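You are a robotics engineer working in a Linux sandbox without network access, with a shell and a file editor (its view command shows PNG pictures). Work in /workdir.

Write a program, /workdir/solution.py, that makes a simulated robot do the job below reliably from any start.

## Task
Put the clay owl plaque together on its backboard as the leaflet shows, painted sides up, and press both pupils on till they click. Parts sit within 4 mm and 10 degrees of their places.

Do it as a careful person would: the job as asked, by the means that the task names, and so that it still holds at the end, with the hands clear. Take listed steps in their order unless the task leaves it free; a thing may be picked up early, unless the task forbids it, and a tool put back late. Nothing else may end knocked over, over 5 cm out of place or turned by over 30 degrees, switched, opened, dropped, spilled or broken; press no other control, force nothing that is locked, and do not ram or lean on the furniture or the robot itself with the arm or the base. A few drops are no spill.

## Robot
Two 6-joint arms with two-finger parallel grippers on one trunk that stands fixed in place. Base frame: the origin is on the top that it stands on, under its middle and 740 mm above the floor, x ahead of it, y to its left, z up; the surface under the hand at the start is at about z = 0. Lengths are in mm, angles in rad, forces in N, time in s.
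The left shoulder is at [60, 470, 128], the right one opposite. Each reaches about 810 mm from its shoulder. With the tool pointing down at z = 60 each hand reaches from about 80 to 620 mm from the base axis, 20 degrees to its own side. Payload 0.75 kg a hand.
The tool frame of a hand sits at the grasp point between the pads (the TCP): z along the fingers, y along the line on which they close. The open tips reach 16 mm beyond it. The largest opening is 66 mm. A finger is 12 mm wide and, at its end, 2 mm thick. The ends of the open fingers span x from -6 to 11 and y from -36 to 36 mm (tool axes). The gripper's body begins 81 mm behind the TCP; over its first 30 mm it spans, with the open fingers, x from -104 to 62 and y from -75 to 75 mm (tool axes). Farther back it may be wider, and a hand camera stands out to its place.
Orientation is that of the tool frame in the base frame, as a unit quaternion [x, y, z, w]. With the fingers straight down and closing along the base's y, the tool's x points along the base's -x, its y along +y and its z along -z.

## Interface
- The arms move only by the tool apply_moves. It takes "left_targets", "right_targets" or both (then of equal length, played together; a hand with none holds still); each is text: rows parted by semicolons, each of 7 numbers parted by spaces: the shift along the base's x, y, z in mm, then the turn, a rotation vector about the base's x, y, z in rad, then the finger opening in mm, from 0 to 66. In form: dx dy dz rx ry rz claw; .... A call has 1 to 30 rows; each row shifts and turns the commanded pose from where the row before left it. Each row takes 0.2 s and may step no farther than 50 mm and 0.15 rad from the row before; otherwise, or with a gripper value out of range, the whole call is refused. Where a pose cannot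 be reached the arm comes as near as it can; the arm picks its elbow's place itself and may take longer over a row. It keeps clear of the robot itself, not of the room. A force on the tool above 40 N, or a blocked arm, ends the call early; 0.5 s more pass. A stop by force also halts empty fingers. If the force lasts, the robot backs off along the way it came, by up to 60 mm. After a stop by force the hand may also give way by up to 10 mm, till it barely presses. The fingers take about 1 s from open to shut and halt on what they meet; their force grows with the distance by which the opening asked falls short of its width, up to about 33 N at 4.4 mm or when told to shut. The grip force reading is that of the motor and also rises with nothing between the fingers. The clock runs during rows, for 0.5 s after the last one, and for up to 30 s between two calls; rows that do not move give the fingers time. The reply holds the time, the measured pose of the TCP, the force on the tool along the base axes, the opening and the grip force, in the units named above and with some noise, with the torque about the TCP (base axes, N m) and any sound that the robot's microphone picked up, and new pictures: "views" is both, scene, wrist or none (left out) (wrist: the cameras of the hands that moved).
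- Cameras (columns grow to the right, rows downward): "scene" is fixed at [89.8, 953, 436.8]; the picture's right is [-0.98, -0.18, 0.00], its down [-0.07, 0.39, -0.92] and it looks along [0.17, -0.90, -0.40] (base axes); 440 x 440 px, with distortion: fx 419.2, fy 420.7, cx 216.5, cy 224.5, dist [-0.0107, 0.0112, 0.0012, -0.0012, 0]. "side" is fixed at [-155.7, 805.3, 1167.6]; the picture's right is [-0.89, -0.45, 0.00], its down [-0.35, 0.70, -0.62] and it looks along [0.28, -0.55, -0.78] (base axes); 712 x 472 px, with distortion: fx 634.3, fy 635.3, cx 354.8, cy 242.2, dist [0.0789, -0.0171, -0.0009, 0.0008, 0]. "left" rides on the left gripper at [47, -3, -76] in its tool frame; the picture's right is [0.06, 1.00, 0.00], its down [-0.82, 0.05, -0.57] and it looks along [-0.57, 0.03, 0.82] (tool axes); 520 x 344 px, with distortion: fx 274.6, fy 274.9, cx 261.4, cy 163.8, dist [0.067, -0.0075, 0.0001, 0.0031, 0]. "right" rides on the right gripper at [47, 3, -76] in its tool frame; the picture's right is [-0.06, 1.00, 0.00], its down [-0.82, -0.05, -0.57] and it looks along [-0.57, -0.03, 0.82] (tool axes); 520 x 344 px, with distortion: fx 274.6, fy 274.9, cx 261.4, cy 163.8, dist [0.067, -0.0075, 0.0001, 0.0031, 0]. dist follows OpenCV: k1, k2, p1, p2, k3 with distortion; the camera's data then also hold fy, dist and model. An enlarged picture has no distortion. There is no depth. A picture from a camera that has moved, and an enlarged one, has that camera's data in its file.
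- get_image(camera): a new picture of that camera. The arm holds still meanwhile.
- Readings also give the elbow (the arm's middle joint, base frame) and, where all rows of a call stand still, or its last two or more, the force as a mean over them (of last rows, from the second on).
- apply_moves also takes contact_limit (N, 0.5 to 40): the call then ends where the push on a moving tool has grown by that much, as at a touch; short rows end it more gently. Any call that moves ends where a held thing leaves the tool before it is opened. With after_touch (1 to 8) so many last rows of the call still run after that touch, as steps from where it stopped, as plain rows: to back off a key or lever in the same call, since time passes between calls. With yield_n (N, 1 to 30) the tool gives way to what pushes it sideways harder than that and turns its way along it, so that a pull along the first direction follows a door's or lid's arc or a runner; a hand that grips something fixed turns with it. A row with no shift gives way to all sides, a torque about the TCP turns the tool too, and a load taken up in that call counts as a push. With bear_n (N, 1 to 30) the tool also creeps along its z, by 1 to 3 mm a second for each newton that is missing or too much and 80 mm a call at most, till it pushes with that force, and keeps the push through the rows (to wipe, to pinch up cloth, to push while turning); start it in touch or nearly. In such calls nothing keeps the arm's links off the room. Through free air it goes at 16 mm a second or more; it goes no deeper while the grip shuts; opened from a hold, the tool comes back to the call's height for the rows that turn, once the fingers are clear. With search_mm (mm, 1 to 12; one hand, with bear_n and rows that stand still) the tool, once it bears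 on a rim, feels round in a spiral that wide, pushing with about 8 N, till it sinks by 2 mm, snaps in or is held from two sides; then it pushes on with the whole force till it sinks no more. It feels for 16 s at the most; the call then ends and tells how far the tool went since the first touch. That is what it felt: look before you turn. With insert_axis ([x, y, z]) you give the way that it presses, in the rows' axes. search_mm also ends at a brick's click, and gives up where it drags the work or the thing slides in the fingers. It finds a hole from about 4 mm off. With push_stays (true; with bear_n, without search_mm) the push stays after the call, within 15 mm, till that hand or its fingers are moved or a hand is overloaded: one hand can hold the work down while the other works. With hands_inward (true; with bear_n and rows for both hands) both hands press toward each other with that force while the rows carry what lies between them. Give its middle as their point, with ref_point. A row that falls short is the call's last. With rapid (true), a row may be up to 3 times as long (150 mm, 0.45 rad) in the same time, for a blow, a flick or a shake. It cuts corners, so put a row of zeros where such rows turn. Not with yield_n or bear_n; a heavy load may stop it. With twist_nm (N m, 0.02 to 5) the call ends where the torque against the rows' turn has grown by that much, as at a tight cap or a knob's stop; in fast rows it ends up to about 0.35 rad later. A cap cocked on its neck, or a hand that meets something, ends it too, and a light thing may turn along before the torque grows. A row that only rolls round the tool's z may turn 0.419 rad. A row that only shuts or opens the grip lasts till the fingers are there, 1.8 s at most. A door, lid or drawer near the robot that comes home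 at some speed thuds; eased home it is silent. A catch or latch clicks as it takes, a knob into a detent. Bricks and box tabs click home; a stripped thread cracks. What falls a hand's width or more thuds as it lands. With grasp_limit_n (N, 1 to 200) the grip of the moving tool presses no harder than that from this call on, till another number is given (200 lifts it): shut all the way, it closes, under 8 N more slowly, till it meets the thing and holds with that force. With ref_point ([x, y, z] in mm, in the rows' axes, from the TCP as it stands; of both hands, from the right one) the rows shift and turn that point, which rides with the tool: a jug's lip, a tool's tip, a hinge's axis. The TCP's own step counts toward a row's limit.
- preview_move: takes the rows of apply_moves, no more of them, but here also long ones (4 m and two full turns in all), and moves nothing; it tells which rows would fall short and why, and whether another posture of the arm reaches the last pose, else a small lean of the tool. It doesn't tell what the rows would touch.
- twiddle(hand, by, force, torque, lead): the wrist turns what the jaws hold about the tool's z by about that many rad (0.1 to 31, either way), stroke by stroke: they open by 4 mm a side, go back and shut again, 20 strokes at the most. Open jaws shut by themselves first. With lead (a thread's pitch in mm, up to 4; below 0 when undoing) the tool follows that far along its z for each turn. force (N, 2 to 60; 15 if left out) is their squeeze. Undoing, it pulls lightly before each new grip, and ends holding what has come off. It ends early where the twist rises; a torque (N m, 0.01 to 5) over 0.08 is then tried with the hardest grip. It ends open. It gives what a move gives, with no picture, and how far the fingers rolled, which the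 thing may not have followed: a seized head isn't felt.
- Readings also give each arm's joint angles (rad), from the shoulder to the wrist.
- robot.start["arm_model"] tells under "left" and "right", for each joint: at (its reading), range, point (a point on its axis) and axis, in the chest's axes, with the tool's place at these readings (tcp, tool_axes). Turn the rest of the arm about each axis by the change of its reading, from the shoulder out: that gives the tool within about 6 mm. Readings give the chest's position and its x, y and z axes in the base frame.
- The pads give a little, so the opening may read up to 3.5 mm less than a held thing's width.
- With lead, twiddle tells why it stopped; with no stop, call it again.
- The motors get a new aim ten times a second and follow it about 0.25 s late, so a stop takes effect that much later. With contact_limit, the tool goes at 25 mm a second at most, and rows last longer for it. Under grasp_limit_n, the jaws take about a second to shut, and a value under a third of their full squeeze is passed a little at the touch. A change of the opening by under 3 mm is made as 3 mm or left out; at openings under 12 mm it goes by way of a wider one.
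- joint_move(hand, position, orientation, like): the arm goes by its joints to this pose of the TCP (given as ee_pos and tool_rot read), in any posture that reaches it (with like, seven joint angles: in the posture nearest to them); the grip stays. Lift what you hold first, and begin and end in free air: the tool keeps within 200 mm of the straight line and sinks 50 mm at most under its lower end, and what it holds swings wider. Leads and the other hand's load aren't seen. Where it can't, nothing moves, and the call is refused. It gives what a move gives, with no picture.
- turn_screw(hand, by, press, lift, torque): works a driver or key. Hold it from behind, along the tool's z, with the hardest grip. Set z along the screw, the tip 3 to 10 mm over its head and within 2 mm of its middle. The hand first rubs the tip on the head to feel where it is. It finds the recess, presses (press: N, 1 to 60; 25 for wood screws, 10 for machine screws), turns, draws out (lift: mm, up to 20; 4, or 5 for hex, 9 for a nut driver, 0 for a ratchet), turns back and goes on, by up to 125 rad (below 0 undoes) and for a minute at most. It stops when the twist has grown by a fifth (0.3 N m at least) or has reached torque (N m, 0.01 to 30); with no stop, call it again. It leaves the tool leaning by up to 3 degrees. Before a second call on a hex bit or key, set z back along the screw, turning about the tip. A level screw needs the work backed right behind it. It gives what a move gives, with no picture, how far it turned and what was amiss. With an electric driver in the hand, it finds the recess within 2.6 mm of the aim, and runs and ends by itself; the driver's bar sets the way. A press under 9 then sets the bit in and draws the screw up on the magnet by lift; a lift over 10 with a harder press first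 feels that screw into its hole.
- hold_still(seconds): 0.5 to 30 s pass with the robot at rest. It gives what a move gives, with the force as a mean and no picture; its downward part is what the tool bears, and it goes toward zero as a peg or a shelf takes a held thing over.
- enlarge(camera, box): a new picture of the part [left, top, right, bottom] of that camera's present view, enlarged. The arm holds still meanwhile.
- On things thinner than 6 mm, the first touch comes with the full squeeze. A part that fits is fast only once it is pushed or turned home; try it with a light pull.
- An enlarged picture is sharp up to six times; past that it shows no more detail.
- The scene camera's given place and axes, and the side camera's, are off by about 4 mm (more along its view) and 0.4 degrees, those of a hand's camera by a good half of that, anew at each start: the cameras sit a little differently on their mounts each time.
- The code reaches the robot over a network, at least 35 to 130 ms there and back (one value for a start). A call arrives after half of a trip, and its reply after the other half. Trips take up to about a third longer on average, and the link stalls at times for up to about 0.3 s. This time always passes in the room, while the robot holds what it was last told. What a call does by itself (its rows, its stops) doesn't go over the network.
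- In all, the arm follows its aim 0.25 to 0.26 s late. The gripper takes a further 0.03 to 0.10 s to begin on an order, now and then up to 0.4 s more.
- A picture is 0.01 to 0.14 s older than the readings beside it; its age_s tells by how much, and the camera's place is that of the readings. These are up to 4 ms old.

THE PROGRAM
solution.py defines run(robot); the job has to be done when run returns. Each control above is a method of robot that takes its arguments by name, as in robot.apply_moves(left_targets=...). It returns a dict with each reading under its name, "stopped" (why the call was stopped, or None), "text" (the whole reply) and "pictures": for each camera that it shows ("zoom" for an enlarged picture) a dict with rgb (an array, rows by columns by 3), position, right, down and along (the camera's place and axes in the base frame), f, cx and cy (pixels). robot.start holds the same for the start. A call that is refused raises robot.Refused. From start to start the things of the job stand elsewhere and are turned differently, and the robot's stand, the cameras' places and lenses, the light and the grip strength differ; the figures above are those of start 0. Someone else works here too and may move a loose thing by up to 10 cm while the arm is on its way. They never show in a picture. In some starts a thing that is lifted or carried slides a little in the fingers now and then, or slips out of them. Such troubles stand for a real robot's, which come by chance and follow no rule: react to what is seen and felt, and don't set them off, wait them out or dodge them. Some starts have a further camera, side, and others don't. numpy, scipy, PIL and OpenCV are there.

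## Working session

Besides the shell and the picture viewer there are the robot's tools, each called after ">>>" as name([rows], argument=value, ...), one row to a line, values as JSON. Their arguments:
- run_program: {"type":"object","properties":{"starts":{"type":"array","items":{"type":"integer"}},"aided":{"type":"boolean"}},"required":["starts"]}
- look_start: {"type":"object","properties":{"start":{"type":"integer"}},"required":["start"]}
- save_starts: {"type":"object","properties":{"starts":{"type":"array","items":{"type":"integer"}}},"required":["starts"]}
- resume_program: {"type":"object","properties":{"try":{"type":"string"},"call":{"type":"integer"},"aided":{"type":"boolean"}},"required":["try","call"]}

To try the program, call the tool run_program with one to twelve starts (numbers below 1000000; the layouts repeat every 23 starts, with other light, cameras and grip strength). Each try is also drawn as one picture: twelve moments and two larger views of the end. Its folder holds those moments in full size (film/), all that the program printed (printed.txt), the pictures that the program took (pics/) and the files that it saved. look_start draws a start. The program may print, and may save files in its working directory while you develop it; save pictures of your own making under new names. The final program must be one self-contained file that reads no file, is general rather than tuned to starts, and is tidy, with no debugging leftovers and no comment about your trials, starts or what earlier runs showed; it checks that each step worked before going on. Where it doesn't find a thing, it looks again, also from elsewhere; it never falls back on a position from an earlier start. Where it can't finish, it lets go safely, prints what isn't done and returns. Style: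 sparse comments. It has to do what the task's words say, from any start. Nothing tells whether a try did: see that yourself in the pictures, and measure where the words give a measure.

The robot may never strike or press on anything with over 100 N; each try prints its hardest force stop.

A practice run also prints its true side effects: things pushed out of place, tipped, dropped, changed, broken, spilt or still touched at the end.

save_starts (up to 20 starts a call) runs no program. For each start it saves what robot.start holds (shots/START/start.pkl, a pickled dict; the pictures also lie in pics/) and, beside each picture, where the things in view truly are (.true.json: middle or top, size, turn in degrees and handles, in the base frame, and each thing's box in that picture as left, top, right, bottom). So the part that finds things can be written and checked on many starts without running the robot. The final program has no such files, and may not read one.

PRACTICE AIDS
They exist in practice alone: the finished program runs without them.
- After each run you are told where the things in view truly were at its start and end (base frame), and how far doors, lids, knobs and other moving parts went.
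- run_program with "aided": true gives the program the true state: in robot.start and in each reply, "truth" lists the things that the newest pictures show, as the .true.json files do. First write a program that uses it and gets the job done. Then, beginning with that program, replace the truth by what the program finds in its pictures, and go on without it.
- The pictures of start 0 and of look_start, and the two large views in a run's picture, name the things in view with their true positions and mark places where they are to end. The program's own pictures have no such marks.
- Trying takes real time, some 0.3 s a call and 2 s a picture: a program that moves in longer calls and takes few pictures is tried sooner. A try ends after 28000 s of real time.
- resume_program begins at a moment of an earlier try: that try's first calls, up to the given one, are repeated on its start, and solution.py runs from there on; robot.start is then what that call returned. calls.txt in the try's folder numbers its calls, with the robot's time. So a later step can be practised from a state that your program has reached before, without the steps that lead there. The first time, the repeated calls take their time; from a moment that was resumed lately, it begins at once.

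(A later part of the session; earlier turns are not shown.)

```bash
cd /workdir && for s in 33 48 34; do echo "## $s"; n=$(grep 'forced drop' runs/032_start$s/say.txt | tail -1 | cut -d' ' -f1); awk -v n=$n '$1>=n' runs/032_start$s/say.txt | grep -v -e ' look ' -e approach -e hunt -e righting | cut -c1-130 | head -36; done
```

```text
## 33
405   SETBACK forced drop
406   dropped foot [284. -18.  93.]
410   stray? [285. -14.] 29 33 [-0.5  0.   0.8] 48 0.77 [-0.03  1.95] [(np.float64(3.9), 0.75), (np.float64(-0.3), 0.75)]
412   stray? [286. -15.] 31 39 [-0.6  0.   0.8] 54 0.61 [0.   1.98] [(np.float64(2.9), 0.75), (np.float64(0.0), 0.76)]
415   stray? [287. -13.] 44 60 [0.9 0.  0.5] 46 0.7 [-0.06  1.99] [(np.float64(3.2), 0.34), (np.float64(2.2), 0.36)]
415 foot 0.1 right tilt 0 open 45.0 
417   found foot [ 533. -336.] 0.92 1.29
417   SETBACK it lies otherwise than planned for
422   stray? [286. -15.] 32 37 [-0.6  0.   0.8] 51 0.73 [0.   1.94] [(np.float64(3.7), 0.82), (np.float64(-0.1), 0.82)]
425   stray? [285. -13.] 36 53 [-0.1 -0.8  0.6] 41 0.68 [0.   1.91] [(np.float64(3.1), 0.0), (np.float64(2.1), -0.02)]
427   stray? [284. -13.] 34 84 [-0.5 -0.8  0.1] 36 0.5 [0.   1.53] [(np.float64(1.3), 0.07), (np.float64(0.9), 0.06)]
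427 foot 0.1 right tilt 0 open 45.0 
438   gripped 23.5 of 25.2 miss [-0.8  1.  -0.5]
440   hold [ 0.5 -0.  -0.5  0.2  0.5  0.5] 113 0.99
442   hold [ 0.1  0.  -0.1  0.1  0.5  0.1] 114 0.96
445   hold [ 0. -0. -0. -0.  0. -0.] 116 0.98
452   sunk True drop 0.0 [ 0.6  0.4  0.4 -0.6 -0.1  0.4] 9.57
453   hold [-0.  -0.   0.  -0.1 -0.2 -0. ] 114 0.99
457   seated [ 0.4 -0.  -0.2  0.3 -0.   0.6] 106 0.58
457 == seat 9 foot t 888.3
461   found short breast piece [ 460. -488.] 0.98 1.37
475   SETBACK it can't be found
480   stray? [285. -15.] 31 32 [-0.5  0.   0.8] 43 0.74 [0.   1.99] [(np.float64(3.7), 0.6), (np.float64(-0.6), 0.62)]
483   stray? [286. -14.] 32 34 [-0.6 -0.   0.8] 46 0.8 [0.   1.98] [(np.float64(4.2), 0.66), (np.float64(0.5), 0.63)]
483   seated [ 51.2   3.8   8.4  -1.1 -33.4   4.1] 46 0.8
483 foot 0.1 left tilt 0 open 45.0 
486   lost sight of foot 74
486   SETBACK it isn't where it was
492   stray? [287. -14.] 35 42 [-0.7  0.   0.7] 41 0.71 [0.   1.97] [(np.float64(3.4), 0.19), (np.float64(3.1), 0.18)]
495   stray? [285. -14.] 30 33 [-0.5 -0.   0.8] 46 0.87 [0. 2.] [(np.float64(4.7), 0.64), (np.float64(0.2), 0.64)]
495   seated [ 50.8   4.    6.9  -2.  -32.3   8. ] 46 0.87
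495 foot 0.1 left tilt 0 open 45.0 
497   lost sight of foot 67
497   SETBACK it isn't where it was
502   stray? [285. -15.] 31 33 [-0.5  0.   0.8] 42 0.79 [0. 2.] [(np.float64(4.0), 0.57), (np.float64(-0.1), 0.57)]
505   stray? [287. -15.] 38 40 [-0.6 -0.   0.8] 51 0.69 [0. 2.] [(np.float64(3.5), 0.45), (np.float64(-0.2), 0.43)]
## 48
529   SETBACK forced drop
530   dropped foot [284. -65.  94.]
534   stray? [290. -63.] 37 97 [-1.  -0.  -0.1] 7 0.86 [-0.1   1.77] [(np.float64(2.1), 0.12), (np.float64(2.3), 0.15)]
536   stray? [286. -62.] 27 52 [ 0.8 -0.2  0.6] 49 0.57 [0.   1.99] [(np.float64(2.5), 0.04), (np.float64(1.5), 0.04)]
538   stray? [285. -63.] 33 40 [-0.6  0.   0.8] 56 0.66 [0.   1.99] [(np.float64(3.3), 0.72), (np.float64(-0.7), 0.74)]
538 foot 0.1 right tilt 0 open 45.0 
550   gripped 23.5 of 25.2 miss [-0.4 -0.2  1.1]
552   hold [-0.1 -0.1  0.1 -0.1  0.2  0.3] 114 0.96
554   hold [ 0.2  0.  -0.2  0.1  0.4 -0. ] 110 0.96
557   hold [-0.  -0.  -0.  -0.  -0.1  0. ] 114 1.0
562   hold [ 0.  -0.  -0.1  0.1 -0.   0. ] 114 1.0
569   sunk False drop 0.1 [ 1.6  1.7  9.7  0.8 -0.4 -0.2] 12.87
570   hold [-0.  -0.   0.  -0.1 -0.   0.1] 106 0.99
573   hold [-0.   0.   0.1  0.   0.1 -0.1] 110 1.0
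579   sunk True drop 0.0 [ 0.9 -0.2  0.4 -0.  -0.1  0.1] 7.65
580   hold [-0.   0.  -0.  -0.  -0.4  0.1] 107 0.99
584   seated [ 0.2 -0.7  0.2  0.4  0.2  0.4] 110 0.68
584 == seat 9 foot t 1127.7
592   found face [ 463. -428.] 0.96 1.37
601   SETBACK it can't be found
606   stray? [291. -62.] 38 68 [-0.9 -0.   0.4] 40 0.75 [0.   1.98] [(np.float64(3.5), 0.28), (np.float64(3.0), 0.25)]
609   stray? [285. -63.] 31 32 [-0.5  0.   0.8] 52 0.87 [0. 2.] [(np.float64(4.8), 0.69), (np.float64(0.6), 0.69)]
609   seated [ 49.3   8.8   7.7  -2.  -32.1   1.3] 52 0.87
609 foot 0.1 right tilt 0 open 45.0 
613   lost sight of foot 75
613   SETBACK it isn't where it was
618   stray? [285. -62.] 31 33 [-0.5 -0.   0.8] 49 0.73 [0. 2.] [(np.float64(3.8), 0.68), (np.float64(0.5), 0.68)]
620   stray? [285. -62.] 33 33 [-0.5  0.   0.8] 48 0.79 [0. 2.] [(np.float64(4.2), 0.67), (np.float64(0.6), 0.68)]
623   stray? [287. -61.] 38 38 [-0.6  0.1  0.8] 51 0.73 [0. 2.] [(np.float64(3.7), 0.48), (np.float64(-0.2), 0.5)]
642   SETBACK it can't be found
648   stray? [285. -63.] 31 32 [-0.5  0.   0.8] 47 0.77 [0. 2.] [(np.float64(4.0), 0.63), (np.float64(-0.2), 0.62)]
651   stray? [286. -62.] 35 38 [-0.6  0.1  0.8] 55 0.78 [0. 2.] [(np.float64(4.2), 0.52), (np.float64(0.1), 0.51)]
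653   stray? [281. -63.] 33 70 [ 0.9 -0.   0.3] 33 0.33 [0.   1.92] [(np.float64(0.8), 0.54), (np.float64(0.3), 0.52)]
672   SETBACK it can't be found
677   stray? [285. -62.] 32 28 [-0.5 -0.   0.9] 48 0.62 [0.   1.99] [(np.float64(3.0), 0.82), (np.float64(-0.7), 0.82)]
680   stray? [285. -63.] 36 31 [-0.5 -0.2  0.9] 69 0.45 [0.   1.81] [(np.float64(1.6), 0.69), (np.float64(-2.2), 0.69)]
## 34
675   SETBACK forced drop
676   dropped beak [ 333. -103.  108.]
680   stray? [ 404. -104.] 43 84 [-0.5  0.8  0.1] 30 0.57 [-0.88 -0.85] [(np.float64(-2.5), 0.42), (np.float64(-3.4), 0.41)]
682   stray? [413.   3.] 26 95 [-1.   0.2 -0.1] 15 1.0 [-1.48 -0.64] [(np.float64(-2.0), 0.59), (np.float64(-2.9), 0.56)]
684   stray? [221. -77.] 43 78 [ 0.1 -1.   0.2] 21 0.9 [-0.78 -0.66] [(np.float64(-0.6), 0.61), (np.float64(-2.0), 0.32)]
691   found eye ring [ 594. -376.] 0.88 1.19
702   SETBACK it can't be found
708   stray? [216. -51.] 39 12 [ 0.2 -0.1  1. ] 31 0.68 [-0.89 -0.72] [(np.float64(-1.3), 0.76), (np.float64(-3.9), 0.25)]
710   stray? [ 324. -107.] 49 86 [-1.  -0.2  0.1] 14 0.57 [0.   0.28] [(np.float64(0.2), 0.15), (np.float64(0.1), 0.12)]
713   stray? [215. -39.] 44 106 [ 0.9 -0.2 -0.3] 44 0.48 [-0.84 -0.64] [(np.float64(-2.8), 0.77), (np.float64(-3.7), 0.75)]
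731   SETBACK it can't be found
738   stray? [218. -76.] 48 93 [ 0.9 -0.4 -0.1] 47 0.53 [-0.76 -0.62] [(np.float64(-2.1), 0.5), (np.float64(-3.1), 0.47)]
741   stray? [ 415. -104.] 30 98 [-0.9 -0.5 -0.1] 11 0.91 [-0.45 -0.52] [(np.float64(-0.5), 0.12), (np.float64(-2.2), 0.13)]
743   stray? [337. -15.] 47 98 [ 0.1 -1.  -0.1] 17 0.94 [-0.67 -0.77] [(np.float64(-0.6), 0.79), (np.float64(-1.2), 0.79)]
751   found eye ring [ 595. -375.] 0.88 1.19
760   SETBACK it can't be found
766   stray? [ 404. -102.] 43 90 [-0.5  0.9  0. ] 27 0.63 [-0.55 -0.56] [(np.float64(-1.3), 0.4), (np.float64(-1.8), 0.41)]
768   stray? [ 411. -105.] 30 96 [-0.9 -0.4 -0.1] 18 0.61 [-0.93 -0.82] [(np.float64(-2.6), 0.29), (np.float64(-2.5), 0.25)]
770   stray? [220. -80.] 49 118 [ 0.8 -0.3 -0.5] 26 0.58 [-0.69 -0.47] [(np.float64(-1.9), 0.82), (np.float64(-2.3), 0.8)]
788   SETBACK it can't be found
794   stray? [ 407. -105.] 31 86 [-0.5  0.8  0.1] 25 0.68 [-0.65 -0.67] [(np.float64(-1.3), 0.57), (np.float64(-1.6), 0.5)]
796   stray? [ 411. -109.] 29 91 [ 0.2 -1.  -0. ] 28 0.46 [-0.5  -0.52] [(np.float64(-2.0), 0.44), (np.float64(-2.3), 0.45)]
798   stray? [219. -79.] 47 119 [ 0.9 -0.2 -0.5] 27 0.7 [-0.77 -0.54] [(np.float64(-1.5), 0.72), (np.float64(-1.7), 0.71)]
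815   SETBACK it can't be found
821   stray? [333. -16.] 48 103 [ 0.1 -1.  -0.2] 21 0.9 [-0.48 -0.58] [(np.float64(-0.0), 0.74), (np.float64(-0.7), 0.73)]
823   stray? [404. -13.] 42 98 [-1.   0.  -0.1] 26 0.54 [-1.07 -0.68] [(np.float64(-2.9), -0.21), (np.float64(-3.8), -0.26)]
825   stray? [219. -44.] 46 116 [ 0.9  0.  -0.4] 20 0.65 [-0.81 -0.56] [(np.float64(-2.0), 0.82), (np.float64(-3.4), 0.82)]
843   SETBACK it can't be found
849   stray? [346.  -6.] 49 94 [-1.  -0.  -0.1] 19 0.89 [-0.78 -0.88] [(np.float64(-1.0), 0.01), (np.float64(-1.2), -0.0)]
851   stray? [ 400. -102.] 41 59 [0.7 0.4 0.5] 33 0.55 [-0.43 -0.48] [(np.float64(-1.1), 0.35), (np.float64(-1.5), 0.35)]
854   stray? [221. -73.] 48 116 [ 0.9  0.1 -0.4] 33 0.61 [-0.88 -0.65] [(np.float64(-2.2), 0.84), (np.float64(-2.6), 0.83)]
872   SETBACK it can't be found
878   stray? [ 412. -104.] 26 73 [0.8 0.5 0.3] 16 0.75 [-0.71 -0.63] [(np.float64(-1.3), 0.39), (np.float64(-2.2), 0.62)]
880   stray? [ 384. -105.] 38 90 [-0.1 -1.   0. ] 25 0.72 [-0.16 -0.26] [(np.float64(0.3), -0.15), (np.float64(-0.2), -0.23)]
882   stray? [ 400. -116.] 37 105 [-0.2 -0.9 -0.3] 40 0.62 [-0.88 -0.66] [(np.float64(-1.9), 0.77), (np.float64(-4.2), 0.74)]
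884   found eye ring [ 595. -376.] 0.89 1.19
```

```bash
cd /workdir && wc -l src/*.py && cat build.py && cat src/i_job.py
```

```text
    92 src/a_geo.py
    51 src/b_model.py
   260 src/c_vision.py
    29 src/cam0.py
   201 src/d_shapes.py
    67 src/dev.py
   194 src/e_arm.py
   114 src/f_room.py
   262 src/g_find.py
   248 src/h_plan.py
   597 src/i_job.py
    27 src/k0.py
    37 src/kin.py
    19 src/pv.py
    20 src/t.py
    31 src/th.py
    10 src/x1.py
    20 src/x2.py
    17 src/x3.py
    14 src/x4.py
     1 src/x5.py
  2311 total
import sys,os,pickle,base64
parts=['a_geo','b_model','c_vision','d_shapes','e_arm','f_room','g_find','h_plan','i_job']
src=''.join(open(f'/workdir/src/{p}.py').read() for p in parts)
if __name__=='__main__':
    for extra in sys.argv[1:]:
        if ':' in extra:
            d,n=extra.split(':');src+='\nCK=%r\n'%base64.b85encode(pickle.load(open(f'runs/{d}/ck.pkl','rb'))[int(n)])
        else: src+='\n'+open(f'/workdir/src/{extra}.py').read()
    open('/workdir/solution.py','w').write(src)


# ---------------------------------------------------------------- the job

class Setback(Exception):
    """A step didn't work and is to be tried afresh."""


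def say(*words):
    pass


class Job:
    def __init__(self, robot):
        self.bench, self.room = Bench(robot), Room()
        self.planner, self.arms = Planner(self.bench, self.room), self.bench.arms
        self.seats = [seat for step in leaflet_steps() for seat in step]
        self.backboard, self.active, self.attempt, self.outlooks = backboard(), self.arms[0], None, []
        self.surveyed, self.board_lost, self.fallen = False, False, None
        for arm in self.arms:
            picture = Picture(robot.start["pictures"][arm.side])
            picture.lens = arm.lens
            self.bench.calibrate(arm, picture)

    # moving

    def travel(self, arm, goal):
        self.active, arm.parked = arm, False
        arm.sync()
        arm.glide(self.planner.route(arm, goal))

    def park(self, arms):
        for arm in arms:
            if not arm.parked:
                self.travel(arm, aimed(290, 430 * arm.sign, 210, 0, -0.35))
                arm.parked = True

    def go(self, arm, goal):
        self.park(other for other in self.arms if other is not arm)
        self.travel(arm, goal)

    def approach(self, arm, target, points, tolerance):
        """Comes down to the target's level with some points of the tool over their places; returns their miss."""
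        for _ in range(18):
            height = arm.tool[2, 3] - target[2, 3]
            miss = norm((apply(arm.tool, points) - apply(target, points))[:, :2], axis=1).max()
            if height < -1 or height < 1.5 and miss < tolerance:
                break
            if arm.push - arm.free_push > 20:
                raise Setback("the hand has met something")
            step = 0 if miss > tolerance and height < 4.5 else np.clip(0.55 * height, 2.5, 12)
            arm.steer(raised(target, height - step))
        say("  approach", _, round(miss, 1), round(height, 1))
        return miss

    def sink(self, arm, target, limit):
        """Lowers the tool to the target; False if something bears it up before, with limit newtons."""
        level = arm.tool[2, 3]
        while arm.tool[2, 3] > target[2, 3] + 0.6:
            behind = arm.tool[2, 3] - level
            if behind > 6 + limit or behind > 2 and arm.push - arm.free_push > limit:
                return False
            miss = between(arm.tool, target)[:3]
            step = np.r_[0.6 * (miss[:2] - np.clip(miss[:2], -0.3, 0.3)), np.clip(miss[2], -4, -1.5), 0, 0, 0]
            height = arm.tool[2, 3]
            arm.nudge(step)
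            level = level + step[2] if arm.tool[2, 3] > height + 0.6 * step[2] else arm.tool[2, 3]
        return True

    def lift(self, arm, height):
        arm.glide(arm.leg(arm.tool, raised(arm.tool, height), 12))

    # looking

    def due(self):
        return collections.Counter(seat.kind for seat in self.seats if not seat.piece)

    def discard(self, piece):
        if piece in self.bench.loose:
            say("  lost sight of", piece.kind.name, piece.edges)
            self.bench.loose.remove(piece)
            self.room.forget(piece.place, 140)

    def look(self, arm, slack=0.0):
        picture = arm.picture()
        self.bench.drift(arm)
        missing = self.bench.update(arm, picture, slack)
        for piece in missing:
            self.discard(piece)
        say("  look", arm.side[0], [(b.kind.name[:9], int(b.edges), round(float(b.support), 2)) for b in
            self.bench.plaque + [arm.held] if b and (b.edges > 15 and b.support < 0.8 or b in missing)])
        return picture

    def scan(self, arm, picture):
        """Notes the room and any pieces in a picture that aren't known for sure."""
        bench, due, hand = self.bench, self.due(), self.bench.hand(arm)
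        known = bench.plaque + [p for p in bench.loose if p.merit > SURE and (p.edges < 25 or p.support > 0.8)]
        chart = Chart(picture, arm.table_tone, hand, known)
        fresh = []
        for piece in chart.pieces(picture, due, known + hand):
            rivals = [p for p in bench.loose if norm(p.place - piece.place) < 0.5 * max(p.kind.span, piece.kind.span)]
            if all(p.merit < piece.merit or p.support < piece.support - 0.08 for p in rivals):
                say("  found", piece.kind.name, piece.place.round(), round(piece.support, 2), round(piece.merit, 2))
                kept = next((p for p in rivals if p.kind is piece.kind), piece)
                vars(kept).update(vars(piece), tries=kept.tries)
                bench.loose = [p for p in bench.loose if p not in rivals] + [kept]
                fresh += [kept] if kept.merit > SURE else []
        for kind in due:
            ranked = sorted((p for p in bench.loose if p.kind is kind), key=lambda p: -p.merit - (p in fresh))
            for piece in ranked[due[kind]:]:
                bench.loose.remove(piece)
                self.room.forget(piece.place, 40)
        self.room.note(Chart(picture, arm.table_tone, hand, bench.plaque + bench.loose), due)

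    def find_board(self, arm, picture):
        """Looks for the board anywhere in a picture and takes the mounted pieces along to it."""
        bench, best = self.bench, None
        first, doubt, board = bench.board is None, bench.doubt, bench.board or Piece(self.backboard, np.eye(4), None)
        bench.board, places = board, {b: b.T for b in [board] + bench.mounted}
        for _, T in Chart(picture, arm.table_tone, bench.hand(arm), []).guesses(self.backboard, whole=False):
            for body in places:
                body.T = T @ inv(places[board]) @ places[body]
            bench.doubt = doubt.copy()
            bench.loosen_board(12, 6)
            result = bench.trial(arm, picture, bench.plaque + bench.hand(arm))
            proof = sum(result[0][b].edges * (result[0][b].support - 0.6) for b in places)
            if result[0][board].seen(0.75, 100) and (not best or proof > best[0]):
                best = proof, {b: b.T for b in places}, result
        bench.doubt = doubt
        for body in places:
            body.T = (best[1] if best else places)[body]
        if best:
            bench.accept(arm, picture, *best[2])
        elif first:
            bench.board = None
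        return bool(best)

    def meet_board(self, arm, views=3):
        """Looks at the board from several sides, which also shows how far the arm's readings are off."""
        bench, good = self.bench, 0
        for x, y, z, heading in ((260, 20, 205, 0), (370, 150, 190, -1.5), (300, 0, 170, 0.7), (320, 60, 230, 0),
                                 (220, 80, 230, -0.5), (400, 60, 200, -2.4), (230, -30, 200, 0.3)):
            arm.claw = WIDE
            self.go(arm, aimed(x, y * arm.sign, z, heading * arm.sign, -0.35))
            picture = arm.picture()
            bench.drift(arm)
            if not arm.calibrated:
                bench.calibrate(arm, picture)
            if not good:
                arm.table_tone = table_tone(picture)
            result = bench.board and bench.trial(arm, picture, bench.plaque + bench.hand(arm), 10)
            if result and result[0][bench.board].seen(0.8, 100):
                bench.accept(arm, picture, *result)
            elif good or not self.find_board(arm, picture):
                say("  no board")
                continue
            good += 1
            say("  board", bench.board.T[:2, 3].round(), round(bench.board.support, 2),
                (arm.errors * np.r_[[1 / DEG] * 6, 1, 1, 1]).round(1))
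            if good == views:
                self.scan(arm, picture)
                return
        if not good:
            raise Setback("the backboard is not to be seen")

    def map_outlooks(self, arm, picture):
        """Poses from which to search the table, and how well each shows each spot."""
        free = 1 - grown(picture.cover(self.bench.hand(arm)), 4).astype(np.uint8)
        free[[0, -1]] = free[:, [0, -1]] = 0
        quality = np.minimum(cv2.distanceTransform(free, cv2.DIST_L2, 3) / 45, 1)
        spots = np.dstack([Room.SPOTS[::2, ::2], np.full(Room.SPOTS[::2, ::2].shape[:2], 10)])
        for x, y, z, heading in itertools.product((190, 260, 330, 400), range(-30, 400, 80), (190, 250), HEADINGS[::3]):
            T = aimed(x, y * arm.sign, z, heading, -0.3)
            if arm.strain(T, -np.inf) == 0 and norm(T[:2, 3] - arm.shoulder[:2]) > 220:
                X = apply(inv(T @ arm.lens), spots)
                shown = lookup(quality, picture.pixels(X)) * (X[..., 2] > 30) * (norm(X, axis=-1) < 1.8 * z + 100)
                self.outlooks.append((arm, T, shown.astype(np.float16)))

    def view(self, arm, T):
        arm.claw, self.attempt = WIDE, (arm, T)
        self.go(arm, T)
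        self.attempt = None
        picture = self.look(arm, 16)
        self.scan(arm, picture)
        return picture

    def lacking(self, kinds):
        return self.due() & kinds - collections.Counter(p.kind for p in self.bench.loose)

    def search(self, kinds, views):
        """Looks round till enough pieces of these kinds are known."""
        for _ in range(views):
            if not self.lacking(kinds):
                return
            wanted = self.room.wanted()[::2, ::2]
            ranked = sorted(self.outlooks, key=lambda o: -np.sum(wanted * o[2]) * (1 + (o[0] is self.active)))
            arm, T, shown = next((o for o in ranked if self.planner.posture(o[0], o[1:2]) < 3), ranked[0])
            self.view(arm, T)
            self.room.looked += 0.15 * cv2.resize(shown.astype(np.float32), self.room.looked.shape[::-1])

    def hunt(self, seat, place):
        """Looks for a seat's piece that has fallen near a place; if it stands on edge, also at one of its faces."""
        bench, kind = self.bench, seat.kind
        wanted = collections.Counter({kind: self.due()[kind]})

        def spy(arm, T, guess):
            say("  hunt", kind.name, place.round())
            picture = self.view(arm, T)
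            self.planner.failed.append((arm, T))
            if self.lacking(wanted):
                return find_stray(picture, arm.table_tone, kind, bench.hand(arm), bench.plaque + bench.loose, place, guess)

        for vantage in self.planner.vantages(place):
            stray = self.lacking(wanted) and spy(*vantage, self.seat_pose(seat))
            if stray and on_edge(stray.T):
                stray = spy(*self.planner.vantages(stray.place, stray.T[:3, 2])[0], stray.T)
            if stray and self.lacking(wanted):
                bench.loose.append(stray)

    # handling

    def seat_pose(self, seat):
        if seat.host:
            return seat.host.piece.T @ inv(seat.host.T) @ seat.T
        return self.bench.board.T @ seat.T

    def take(self, piece, grasp, opening):
        arm, planned = grasp.arm, piece.T

        def place():
            unturned = rot(np.cross(planned[:3, 2], piece.T[:3, 2])) @ planned[:3, :3]
            return pose(piece.T[:3, 3], unturned) if piece.kind.round else piece.T

        arm.claw, self.attempt = opening if piece.merit > SURE else WIDE, (arm, planned @ grasp.hold)
        caution = 10 * (piece.own is FREE) + 15 * (grasp.tilt in STEEP)
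        self.go(arm, raised(planned @ grasp.hold @ STANDOFF, caution))
        self.attempt = None
        picture = self.look(arm, 36)
        self.scan(arm, picture)
        if piece not in self.bench.loose or not piece.seen(0.65, 20):
            self.discard(piece)
            raise Setback("it isn't where it was")
        if upended(picture, piece, self.bench.hand(arm) + self.bench.plaque):
            self.fallen = piece.place
            self.discard(piece)
            raise Setback("it lies the other way up")
        cost, opening = self.planner.taking(grasp, place(), self.planner.relief(piece.place, 1.5, piece))
        if cost == NEVER or norm(between(planned, place()) / spread(14, 14, 10, 10)) > 1:
            raise Setback("it lies otherwise than planned for")
        arm.claw, self.attempt = opening, (arm, place() @ grasp.hold)
        arm.glide(arm.leg(arm.tool, raised(place() @ grasp.hold, 24 + caution), 16))
        self.look(arm, 4)
        if piece not in self.bench.loose:
            raise Setback("it has moved")
        target = place() @ grasp.hold
        room = (opening - grasp.width) / 2
        above = pose(12 * unit(UP - target[2, 1] * target[:3, 1])) @ target
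        if self.approach(arm, above, TIP[None], min(1.5, room - 2)) > min(3.5, room - 1):
            raise Setback("the hand won't settle over it")
        if not self.sink(arm, target, 5) and arm.tool[2, 3] > target[2, 3] + 3:
            raise Setback("the fingers have landed on something")
        miss = between(arm.tool, target)
        arm.grip(0)
        say("  gripped", arm.opening, "of", grasp.width, "miss", miss[:3].round(1))
        if not -4.5 < arm.opening - grasp.width < 2.5:
            raise Setback("the fingers didn't close on it as they should")
        self.bench.loose.remove(piece)
        arm.held, piece.carried, piece.width, self.fallen = piece, True, grasp.width, None
        piece.T = inv(arm.tool) @ place()
        piece.T[1, 3] = inv(grasp.hold)[1, 3]
        self.lift(arm, 22)
        self.check_hold(arm)

    def check_hold(self, arm):
        """Finds how the piece sits in the fingers now, and returns the picture."""
        piece, before = arm.held, arm.held.T
        piece.own = spread(2, 2, 3, 3)
        picture = self.look(arm, 10)
        if arm.opening < piece.width - 8:
            raise Setback("it has slipped out")
        if not piece.seen(0.8, 12):
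            tries = []
            backdrop = self.bench.hand(arm)[:2] + [Body(b.model, b.T, measured=False) for b in self.bench.plaque]
            slips = [pose((x, 0, z), rot_y(pitch * DEG)) for pitch in range(-45, 46, 15) for x in (-8, 0, 8) for z in (-3, 4)]
            for slip in slips + [flat(0, 0, twist * DEG) for twist in (-22, -11, 11, 22)]:
                tries.append(Body(piece.model, PADS @ slip @ inv(PADS) @ before, spread(4, 4, 8, 4), carried=True))
                fit(picture, Body(None, arm.tool), backdrop + tries[-1:], np.eye(1), (8, 4, 2.5), 12)
            best = max(tries, key=lambda b: (b.support - 0.6) * b.edges ** 0.5)
            if best.seen(max(0.75, piece.support + 0.15), 12):
                piece.T, piece.support, piece.edges = best.T, best.support, best.edges
        say("  hold", (between(before, piece.T) * [1, 1, 1, 57, 57, 57]).round(1), piece.edges, round(piece.support, 2))
        return picture

    def check_board(self, arm):
        """Looks at the plaque, and at the piece held over it."""
        picture, plaque = self.check_hold(arm) if arm.held else self.look(arm, 10), self.bench.plaque
        if sum(b.edges * (b.support - 0.5) for b in plaque) < 8 and not self.find_board(arm, picture):
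            self.board_lost = True
            raise Setback("the backboard isn't where it was")
        if arm.held and not arm.held.seen(0.6, 12):
            raise Setback("it sits askew in the fingers")

    def let_go(self, arm, T, own):
        """Opens the fingers; the piece is expected to come to rest at T."""
        piece, arm.held = arm.held, None
        piece.carried, piece.T, piece.own = False, T, own
        self.bench.loose.append(piece)
        arm.grip(piece.width + SLACK)

    def set_down(self, arm, T):
        self.attempt = arm, T @ inv(arm.held.T)
        self.go(arm, raised(T, 30) @ inv(arm.held.T))
        self.check_hold(arm)
        if self.planner.posture(arm, [T @ inv(arm.held.T)]) == NEVER:
            raise Setback("it has turned in the fingers")
        self.approach(arm, raised(T, 5) @ inv(arm.held.T), TIP[None], 3)
        self.sink(arm, raised(T, 0.5) @ inv(arm.held.T), 4)
        piece, T, self.attempt = arm.held, arm.tool @ arm.held.T, None
        self.let_go(arm, flat(*T[:2, 3], yaw_of(T)), ON_TABLE)
        if lean_of(T) > 0.5:
            self.fallen = piece.place
            self.discard(piece)
        self.lift(arm, 35)

    def adopt(self, seat, piece):
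        """Counts a piece as mounted if it was just seen to lie on this seat, or heard to click onto it."""
        T = self.seat_pose(seat)
        miss = between(flat(*T[:2, 3], yaw_of(piece.T if piece.kind.round else T), T[2, 3]), piece.T)
        say("  seated", (miss * [1, 1, 1, 57, 57, 57]).round(1), piece.edges, round(piece.support, 2))
        seen = piece in self.bench.loose and piece.seen(0.55, 15) and all(abs(miss) < spread(2.8, 3 + seat.snaps, 7, 9))
        if seen or self.clicked(seat):
            piece.T = flat(*piece.T[:2, 3], yaw_of(piece.T), T[2, 3] + seat.snaps * miss[2]) if seen else T
            piece.own = spread(0.6, 1, 0.05, 1) if seat.snaps else ON_PEGS
            self.bench.loose = [p for p in self.bench.loose if p is not piece]
            self.bench.mounted.append(piece)
            seat.piece, self.fallen = piece, None
        return bool(seat.piece)

    def confirm(self, seat, piece):
        """Looks from other sides whether a piece lies on its seat."""
        self.fallen = self.seat_pose(seat)[:2, 3]
        for arm, vantage in self.planner.vantages(self.fallen)[:2]:
            self.discard(piece)
            arm.claw = WIDE
            self.go(arm, vantage)
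            self.check_board(arm)
            piece.T, piece.own = self.seat_pose(seat), NEAR_SEAT
            self.bench.loose.append(piece)
            self.look(arm, 6)
            if self.adopt(seat, piece):
                return
        self.discard(piece)
        raise Setback("it doesn't sit on its pegs")

    def insert(self, arm, seat, place):
        """Threads the held piece onto its pegs and lowers it as far as the fingers can go along."""
        piece = arm.held

        def tool_for(z):
            tool = raised(place(), z - place()[2, 3]) @ inv(piece.T)
            if arm.strain(tool, self.room.wall) > 0.03:
                raise Setback("held like this, it can't be set on")
            return tool

        for _ in range(3):
            self.go(arm, self.planner.highest(arm, tool_for(HOVER), *self.planner.headroom(arm, [tool_for(HOVER)])))
            self.check_board(arm)
            if norm(between(arm.tool, tool_for(HOVER)) / spread(15, 200, 10, 10)) < 1:
                break
        for offset in (0, 0, 1.2, -1.2):
            if (arm.tool @ piece.T)[2, 3] > seat.tips + 25:
                arm.steer(tool_for(seat.tips + 20))
            arm.steer(tool_for(seat.tips + 9))
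            self.check_board(arm)
            aside = pose(offset * rot_z(heading_of(arm.tool))[:, 0])
            if self.approach(arm, aside @ tool_for(seat.tips + 0.5), apply(piece.T, piece.kind.sockets), 0.8) < 1.8:
                T = place()
                drop = self.planner.drop(inv(piece.T), piece.width, T, self.planner.relief(T[:3, 3], 0.8))
                level = min(T[2, 3] + drop, seat.tips - 4)
                free = self.sink(arm, aside @ tool_for(level + 0.3), 9)
                say("  sunk", free, "drop", round(drop, 1), (between(T, arm.tool @ piece.T) * [1, 1, 1, 57, 57, 57]).round(1), arm.push)
                self.check_hold(arm)
                if self.clicked(seat) or (arm.tool @ piece.T)[2, 3] < max(level + 1.5, seat.tips - 5):
                    return
            self.lift(arm, seat.tips + 14 - (arm.tool @ piece.T)[2, 3])
        raise Setback("it won't go on its pegs")

    def mount(self, arm, seat):
        piece = arm.held
        piece.tries += 1
        relief = self.planner.relief(self.seat_pose(seat)[:3, 3], 0.8)
        cost, T = self.planner.seating(arm, piece.kind, inv(piece.T), piece.width, self.seat_pose(seat), relief)
        if cost == NEVER:
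            raise Setback("held like this, it can't be set on")
        turn, self.attempt = inv(self.seat_pose(seat)) @ T, (arm, T @ inv(piece.T))
        self.insert(arm, seat, lambda: self.seat_pose(seat) @ turn)
        self.fallen, self.attempt = T[:2, 3], None
        self.let_go(arm, self.seat_pose(seat) @ turn, NEAR_SEAT)
        self.lift(arm, HOVER + 12 - T[2, 3])
        arm.grip(WIDE)
        self.look(arm, 6)
        if not self.adopt(seat, piece):
            self.confirm(seat, piece)

    def clicks(self):
        return sum(arm.clicks for arm in self.arms)

    def clicked(self, seat):
        return seat.snaps and self.clicks() > seat.clicks_before

    def done(self, seat):
        return bool(seat.piece) and (not seat.snaps or self.clicked(seat))

    def press(self, seat):
        """Pushes on a pupil, with the fingertips a little apart, till it clicks."""
        pupil = seat.piece
        arm, tool = self.planner.pressing(pupil)
        before, arm.claw, self.attempt = pupil.T[:3, 3], WIDE, (arm, tool)
        self.go(arm, tool @ STANDOFF)
        self.check_board(arm)
        if pupil.edges >= 15 and pupil.support < 0.45:
            self.bench.mounted.remove(pupil)
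            seat.piece, self.attempt = None, None
            return self.confirm(seat, pupil)
        arm.grip(7)
        arm.glide(arm.leg(arm.tool, raised(pose(pupil.T[:3, 3] - before) @ tool, 16), 16))
        self.check_board(arm)
        tool = pose(pupil.T[:3, 3] - before) @ tool
        if self.approach(arm, raised(tool, 5), TIP[None], 0.8) > 1.8:
            raise Setback("the hand won't settle over it")
        self.sink(arm, raised(tool, -2), 4)
        seat.presses += 1
        for _ in range(24):
            miss = between(tool, arm.tool)
            say("  dome", miss[:3].round(1), arm.reply[arm.side + "_mean force"], arm.opening)
            if self.done(seat) or norm(miss[:2]) > 4.5 or miss[2] < -5:
                break
            # A slow push may meet the force stop too early, as that counts the joints' friction too.
            if seat.presses > 1 and miss[2] < 2 and arm.push > 12:
                arm.bear(min(10 + 4 * seat.presses, 26))
                break
            arm.bear(2)
        self.lift(arm, 30)
        if not self.done(seat):
            raise Setback("it hasn't clicked")

    def drag(self, piece):
        """Slides a piece that the fingers can't get round to where they can."""
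        cost, way = self.planner.shift(piece)
        options = [o for o in self.planner.touches(piece, piece.T) if o[0] + cost < NEVER
                   and self.planner.posture(o[1], [pose(way) @ o[2]]) < NEVER]
        if not options:
            return False
        _, arm, tool = options[0]
        say("drag", piece.kind.name, cost, way, options[0][0], lean_of(tool @ DOWN))
        before, arm.claw, self.attempt = piece.place, WIDE, (arm, tool)
        self.go(arm, raised(tool @ STANDOFF, 10))
        self.look(arm, 36)
        if piece not in self.bench.loose or norm(piece.place - before) > 12:
            raise Setback("it isn't where it was")
        tool = flat(*piece.place - before) @ tool
        arm.grip(0)
        arm.glide(arm.leg(arm.tool, raised(tool, 24), 16))
        self.approach(arm, raised(tool, 12), TIP[None], 3)
        self.sink(arm, raised(tool, 3), 3)
        arm.wipe(way, 3)
        self.lift(arm, 50)
        arm.grip(WIDE)
        self.bench.loose.remove(piece)
        self.scan(arm, self.look(arm, 16))
        self.fallen = before + way[:2]
        self.room.forget(before, 90)
        return True

    def fetch(self, seat):
        """Takes up a piece for this seat, or else moves one to where it can be taken as needed."""
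        if self.fallen is not None:
            self.hunt(seat, self.fallen)
        self.search(collections.Counter([seat.kind]), 8)
        T, pieces = self.seat_pose(seat), [p for p in self.bench.loose if p.kind is seat.kind]
        if not pieces:
            self.fallen = self.bench.board.place if self.fallen is None else self.fallen
            raise Setback("it can't be found")
        strays = [p for p in pieces if p.own is FREE]
        if any(self.adopt(seat, p) for p in strays):
            return
        plans = [self.planner.choose(p, T) for p in strays or pieces]
        cost, piece, grasp, opening, spot = min(plans, key=lambda p: p.cost + norm(p.piece.place - T[:2, 3]) / 200)
        if cost > 24 and self.drag(piece):
            return
        if cost == NEVER:
            self.discard(piece)
            raise Setback("it can't be reached")
        say(seat.kind.name, round(cost, 1), grasp.arm.side, "tilt", round(grasp.tilt / DEG), "open", opening,
            "relay" if spot is not None else "")
        self.take(piece, grasp, opening)
        if spot is not None:
            self.set_down(grasp.arm, spot)

    def put_aside(self, arm):
        cost, spot = self.planner.resting(arm, arm.held, inv(arm.held.T), arm.tool[:2, 3])
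        if cost == NEVER:
            raise Setback("there is no place to set it down")
        self.set_down(arm, spot)

    def recover(self):
        """Gets the hand clear after a setback; a piece that has failed twice to go on is put aside."""
        arm = self.active
        self.bench.loose = [p for p in self.bench.loose if p.own is not NEAR_SEAT]
        arm.send([arm.aim])
        if arm.held and arm.opening < arm.held.width - 8:
            self.fallen = (arm.tool @ arm.held.T @ pose(arm.held.model.middle))[:2, 3]
            self.room.forget(self.fallen, 140)
            say("  dropped", arm.held.kind.name, arm.tool[:3, 3].round())
            arm.held = None
        if not arm.held:
            arm.grip(max(arm.opening + 6, arm.claw))
        self.lift(arm, np.clip(100 - arm.tool[2, 3], 0, 45))
        if self.board_lost:
            self.meet_board(next(a for a in (arm, *self.arms) if not a.held), 2)
            self.board_lost = False
        if arm.held and arm.held.tries % 2 == 0:
            self.put_aside(arm)

    def insist(self, what, step, done, tries):
        """Repeats a step till something is done."""
        trouble, reason = False, "it took too many attempts"
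        for _ in range(tries):
            try:
                if trouble:
                    self.recover()
                    trouble = False
                if not done():
                    step()
                if done():
                    return
            except (Setback, Halted, self.active.robot.Refused) as error:
                say("  SETBACK", error)
                self.planner.failed += [self.attempt] if self.attempt else []
                trouble, reason, self.attempt = True, error, None
        raise Setback(f"{what}: {reason}")

    def survey(self):
        for arm in self.arms:
            if not any(o[0] is arm for o in self.outlooks):
                self.meet_board(arm)
                self.map_outlooks(arm, arm.picture())
        self.view(self.arms[1], aimed(330, -320, 230, -PI / 2, -0.3))
        self.search(self.due(), 30)
        self.surveyed = True

    def advance(self, seat):
        holder = next((arm for arm in self.arms if arm.held), None)
        if seat.piece:
            self.press(seat)
        elif holder:
            self.mount(holder, seat)
        else:
            self.fetch(seat)

    def fill(self, seat):
        seat.clicks_before = self.clicks()
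        self.insist(seat.kind.name, lambda: self.advance(seat), lambda: self.done(seat), 20)

    def assemble(self):
        self.insist("the first look round", self.survey, lambda: self.surveyed, 6)
        for seat in self.seats:
            self.fill(seat)

    def clear(self):
        for arm in self.arms:
            if arm.held:
                self.put_aside(arm)
        self.park(self.arms)

    def withdraw(self):
        """Lets go of what is held and takes the hands away."""
        try:
            self.insist("clearing the hands", self.clear, lambda: all(a.parked and not a.held for a in self.arms), 5)
        finally:
            for arm in self.arms:
                if arm.held:
                    self.sink(arm, raised(arm.tool, -apply(arm.tool @ arm.held.T, arm.held.kind.sole)[:, 2].min()), 4)
                    arm.grip(arm.opening + 2 * SLACK)
                    self.lift(arm, 60)


def run(robot):
    job = Job(robot)
    for stage in (job.assemble, job.withdraw):
        try:
            stage()
        except Exception as error:
            print("Stopped at", error)
            say(traceback.format_exc())
    left = [seat.kind.name for seat in job.seats if not job.done(seat)]
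    print("Not done: " + ", ".join(left) if left else "The owl is put together and both pupils have clicked.")
```

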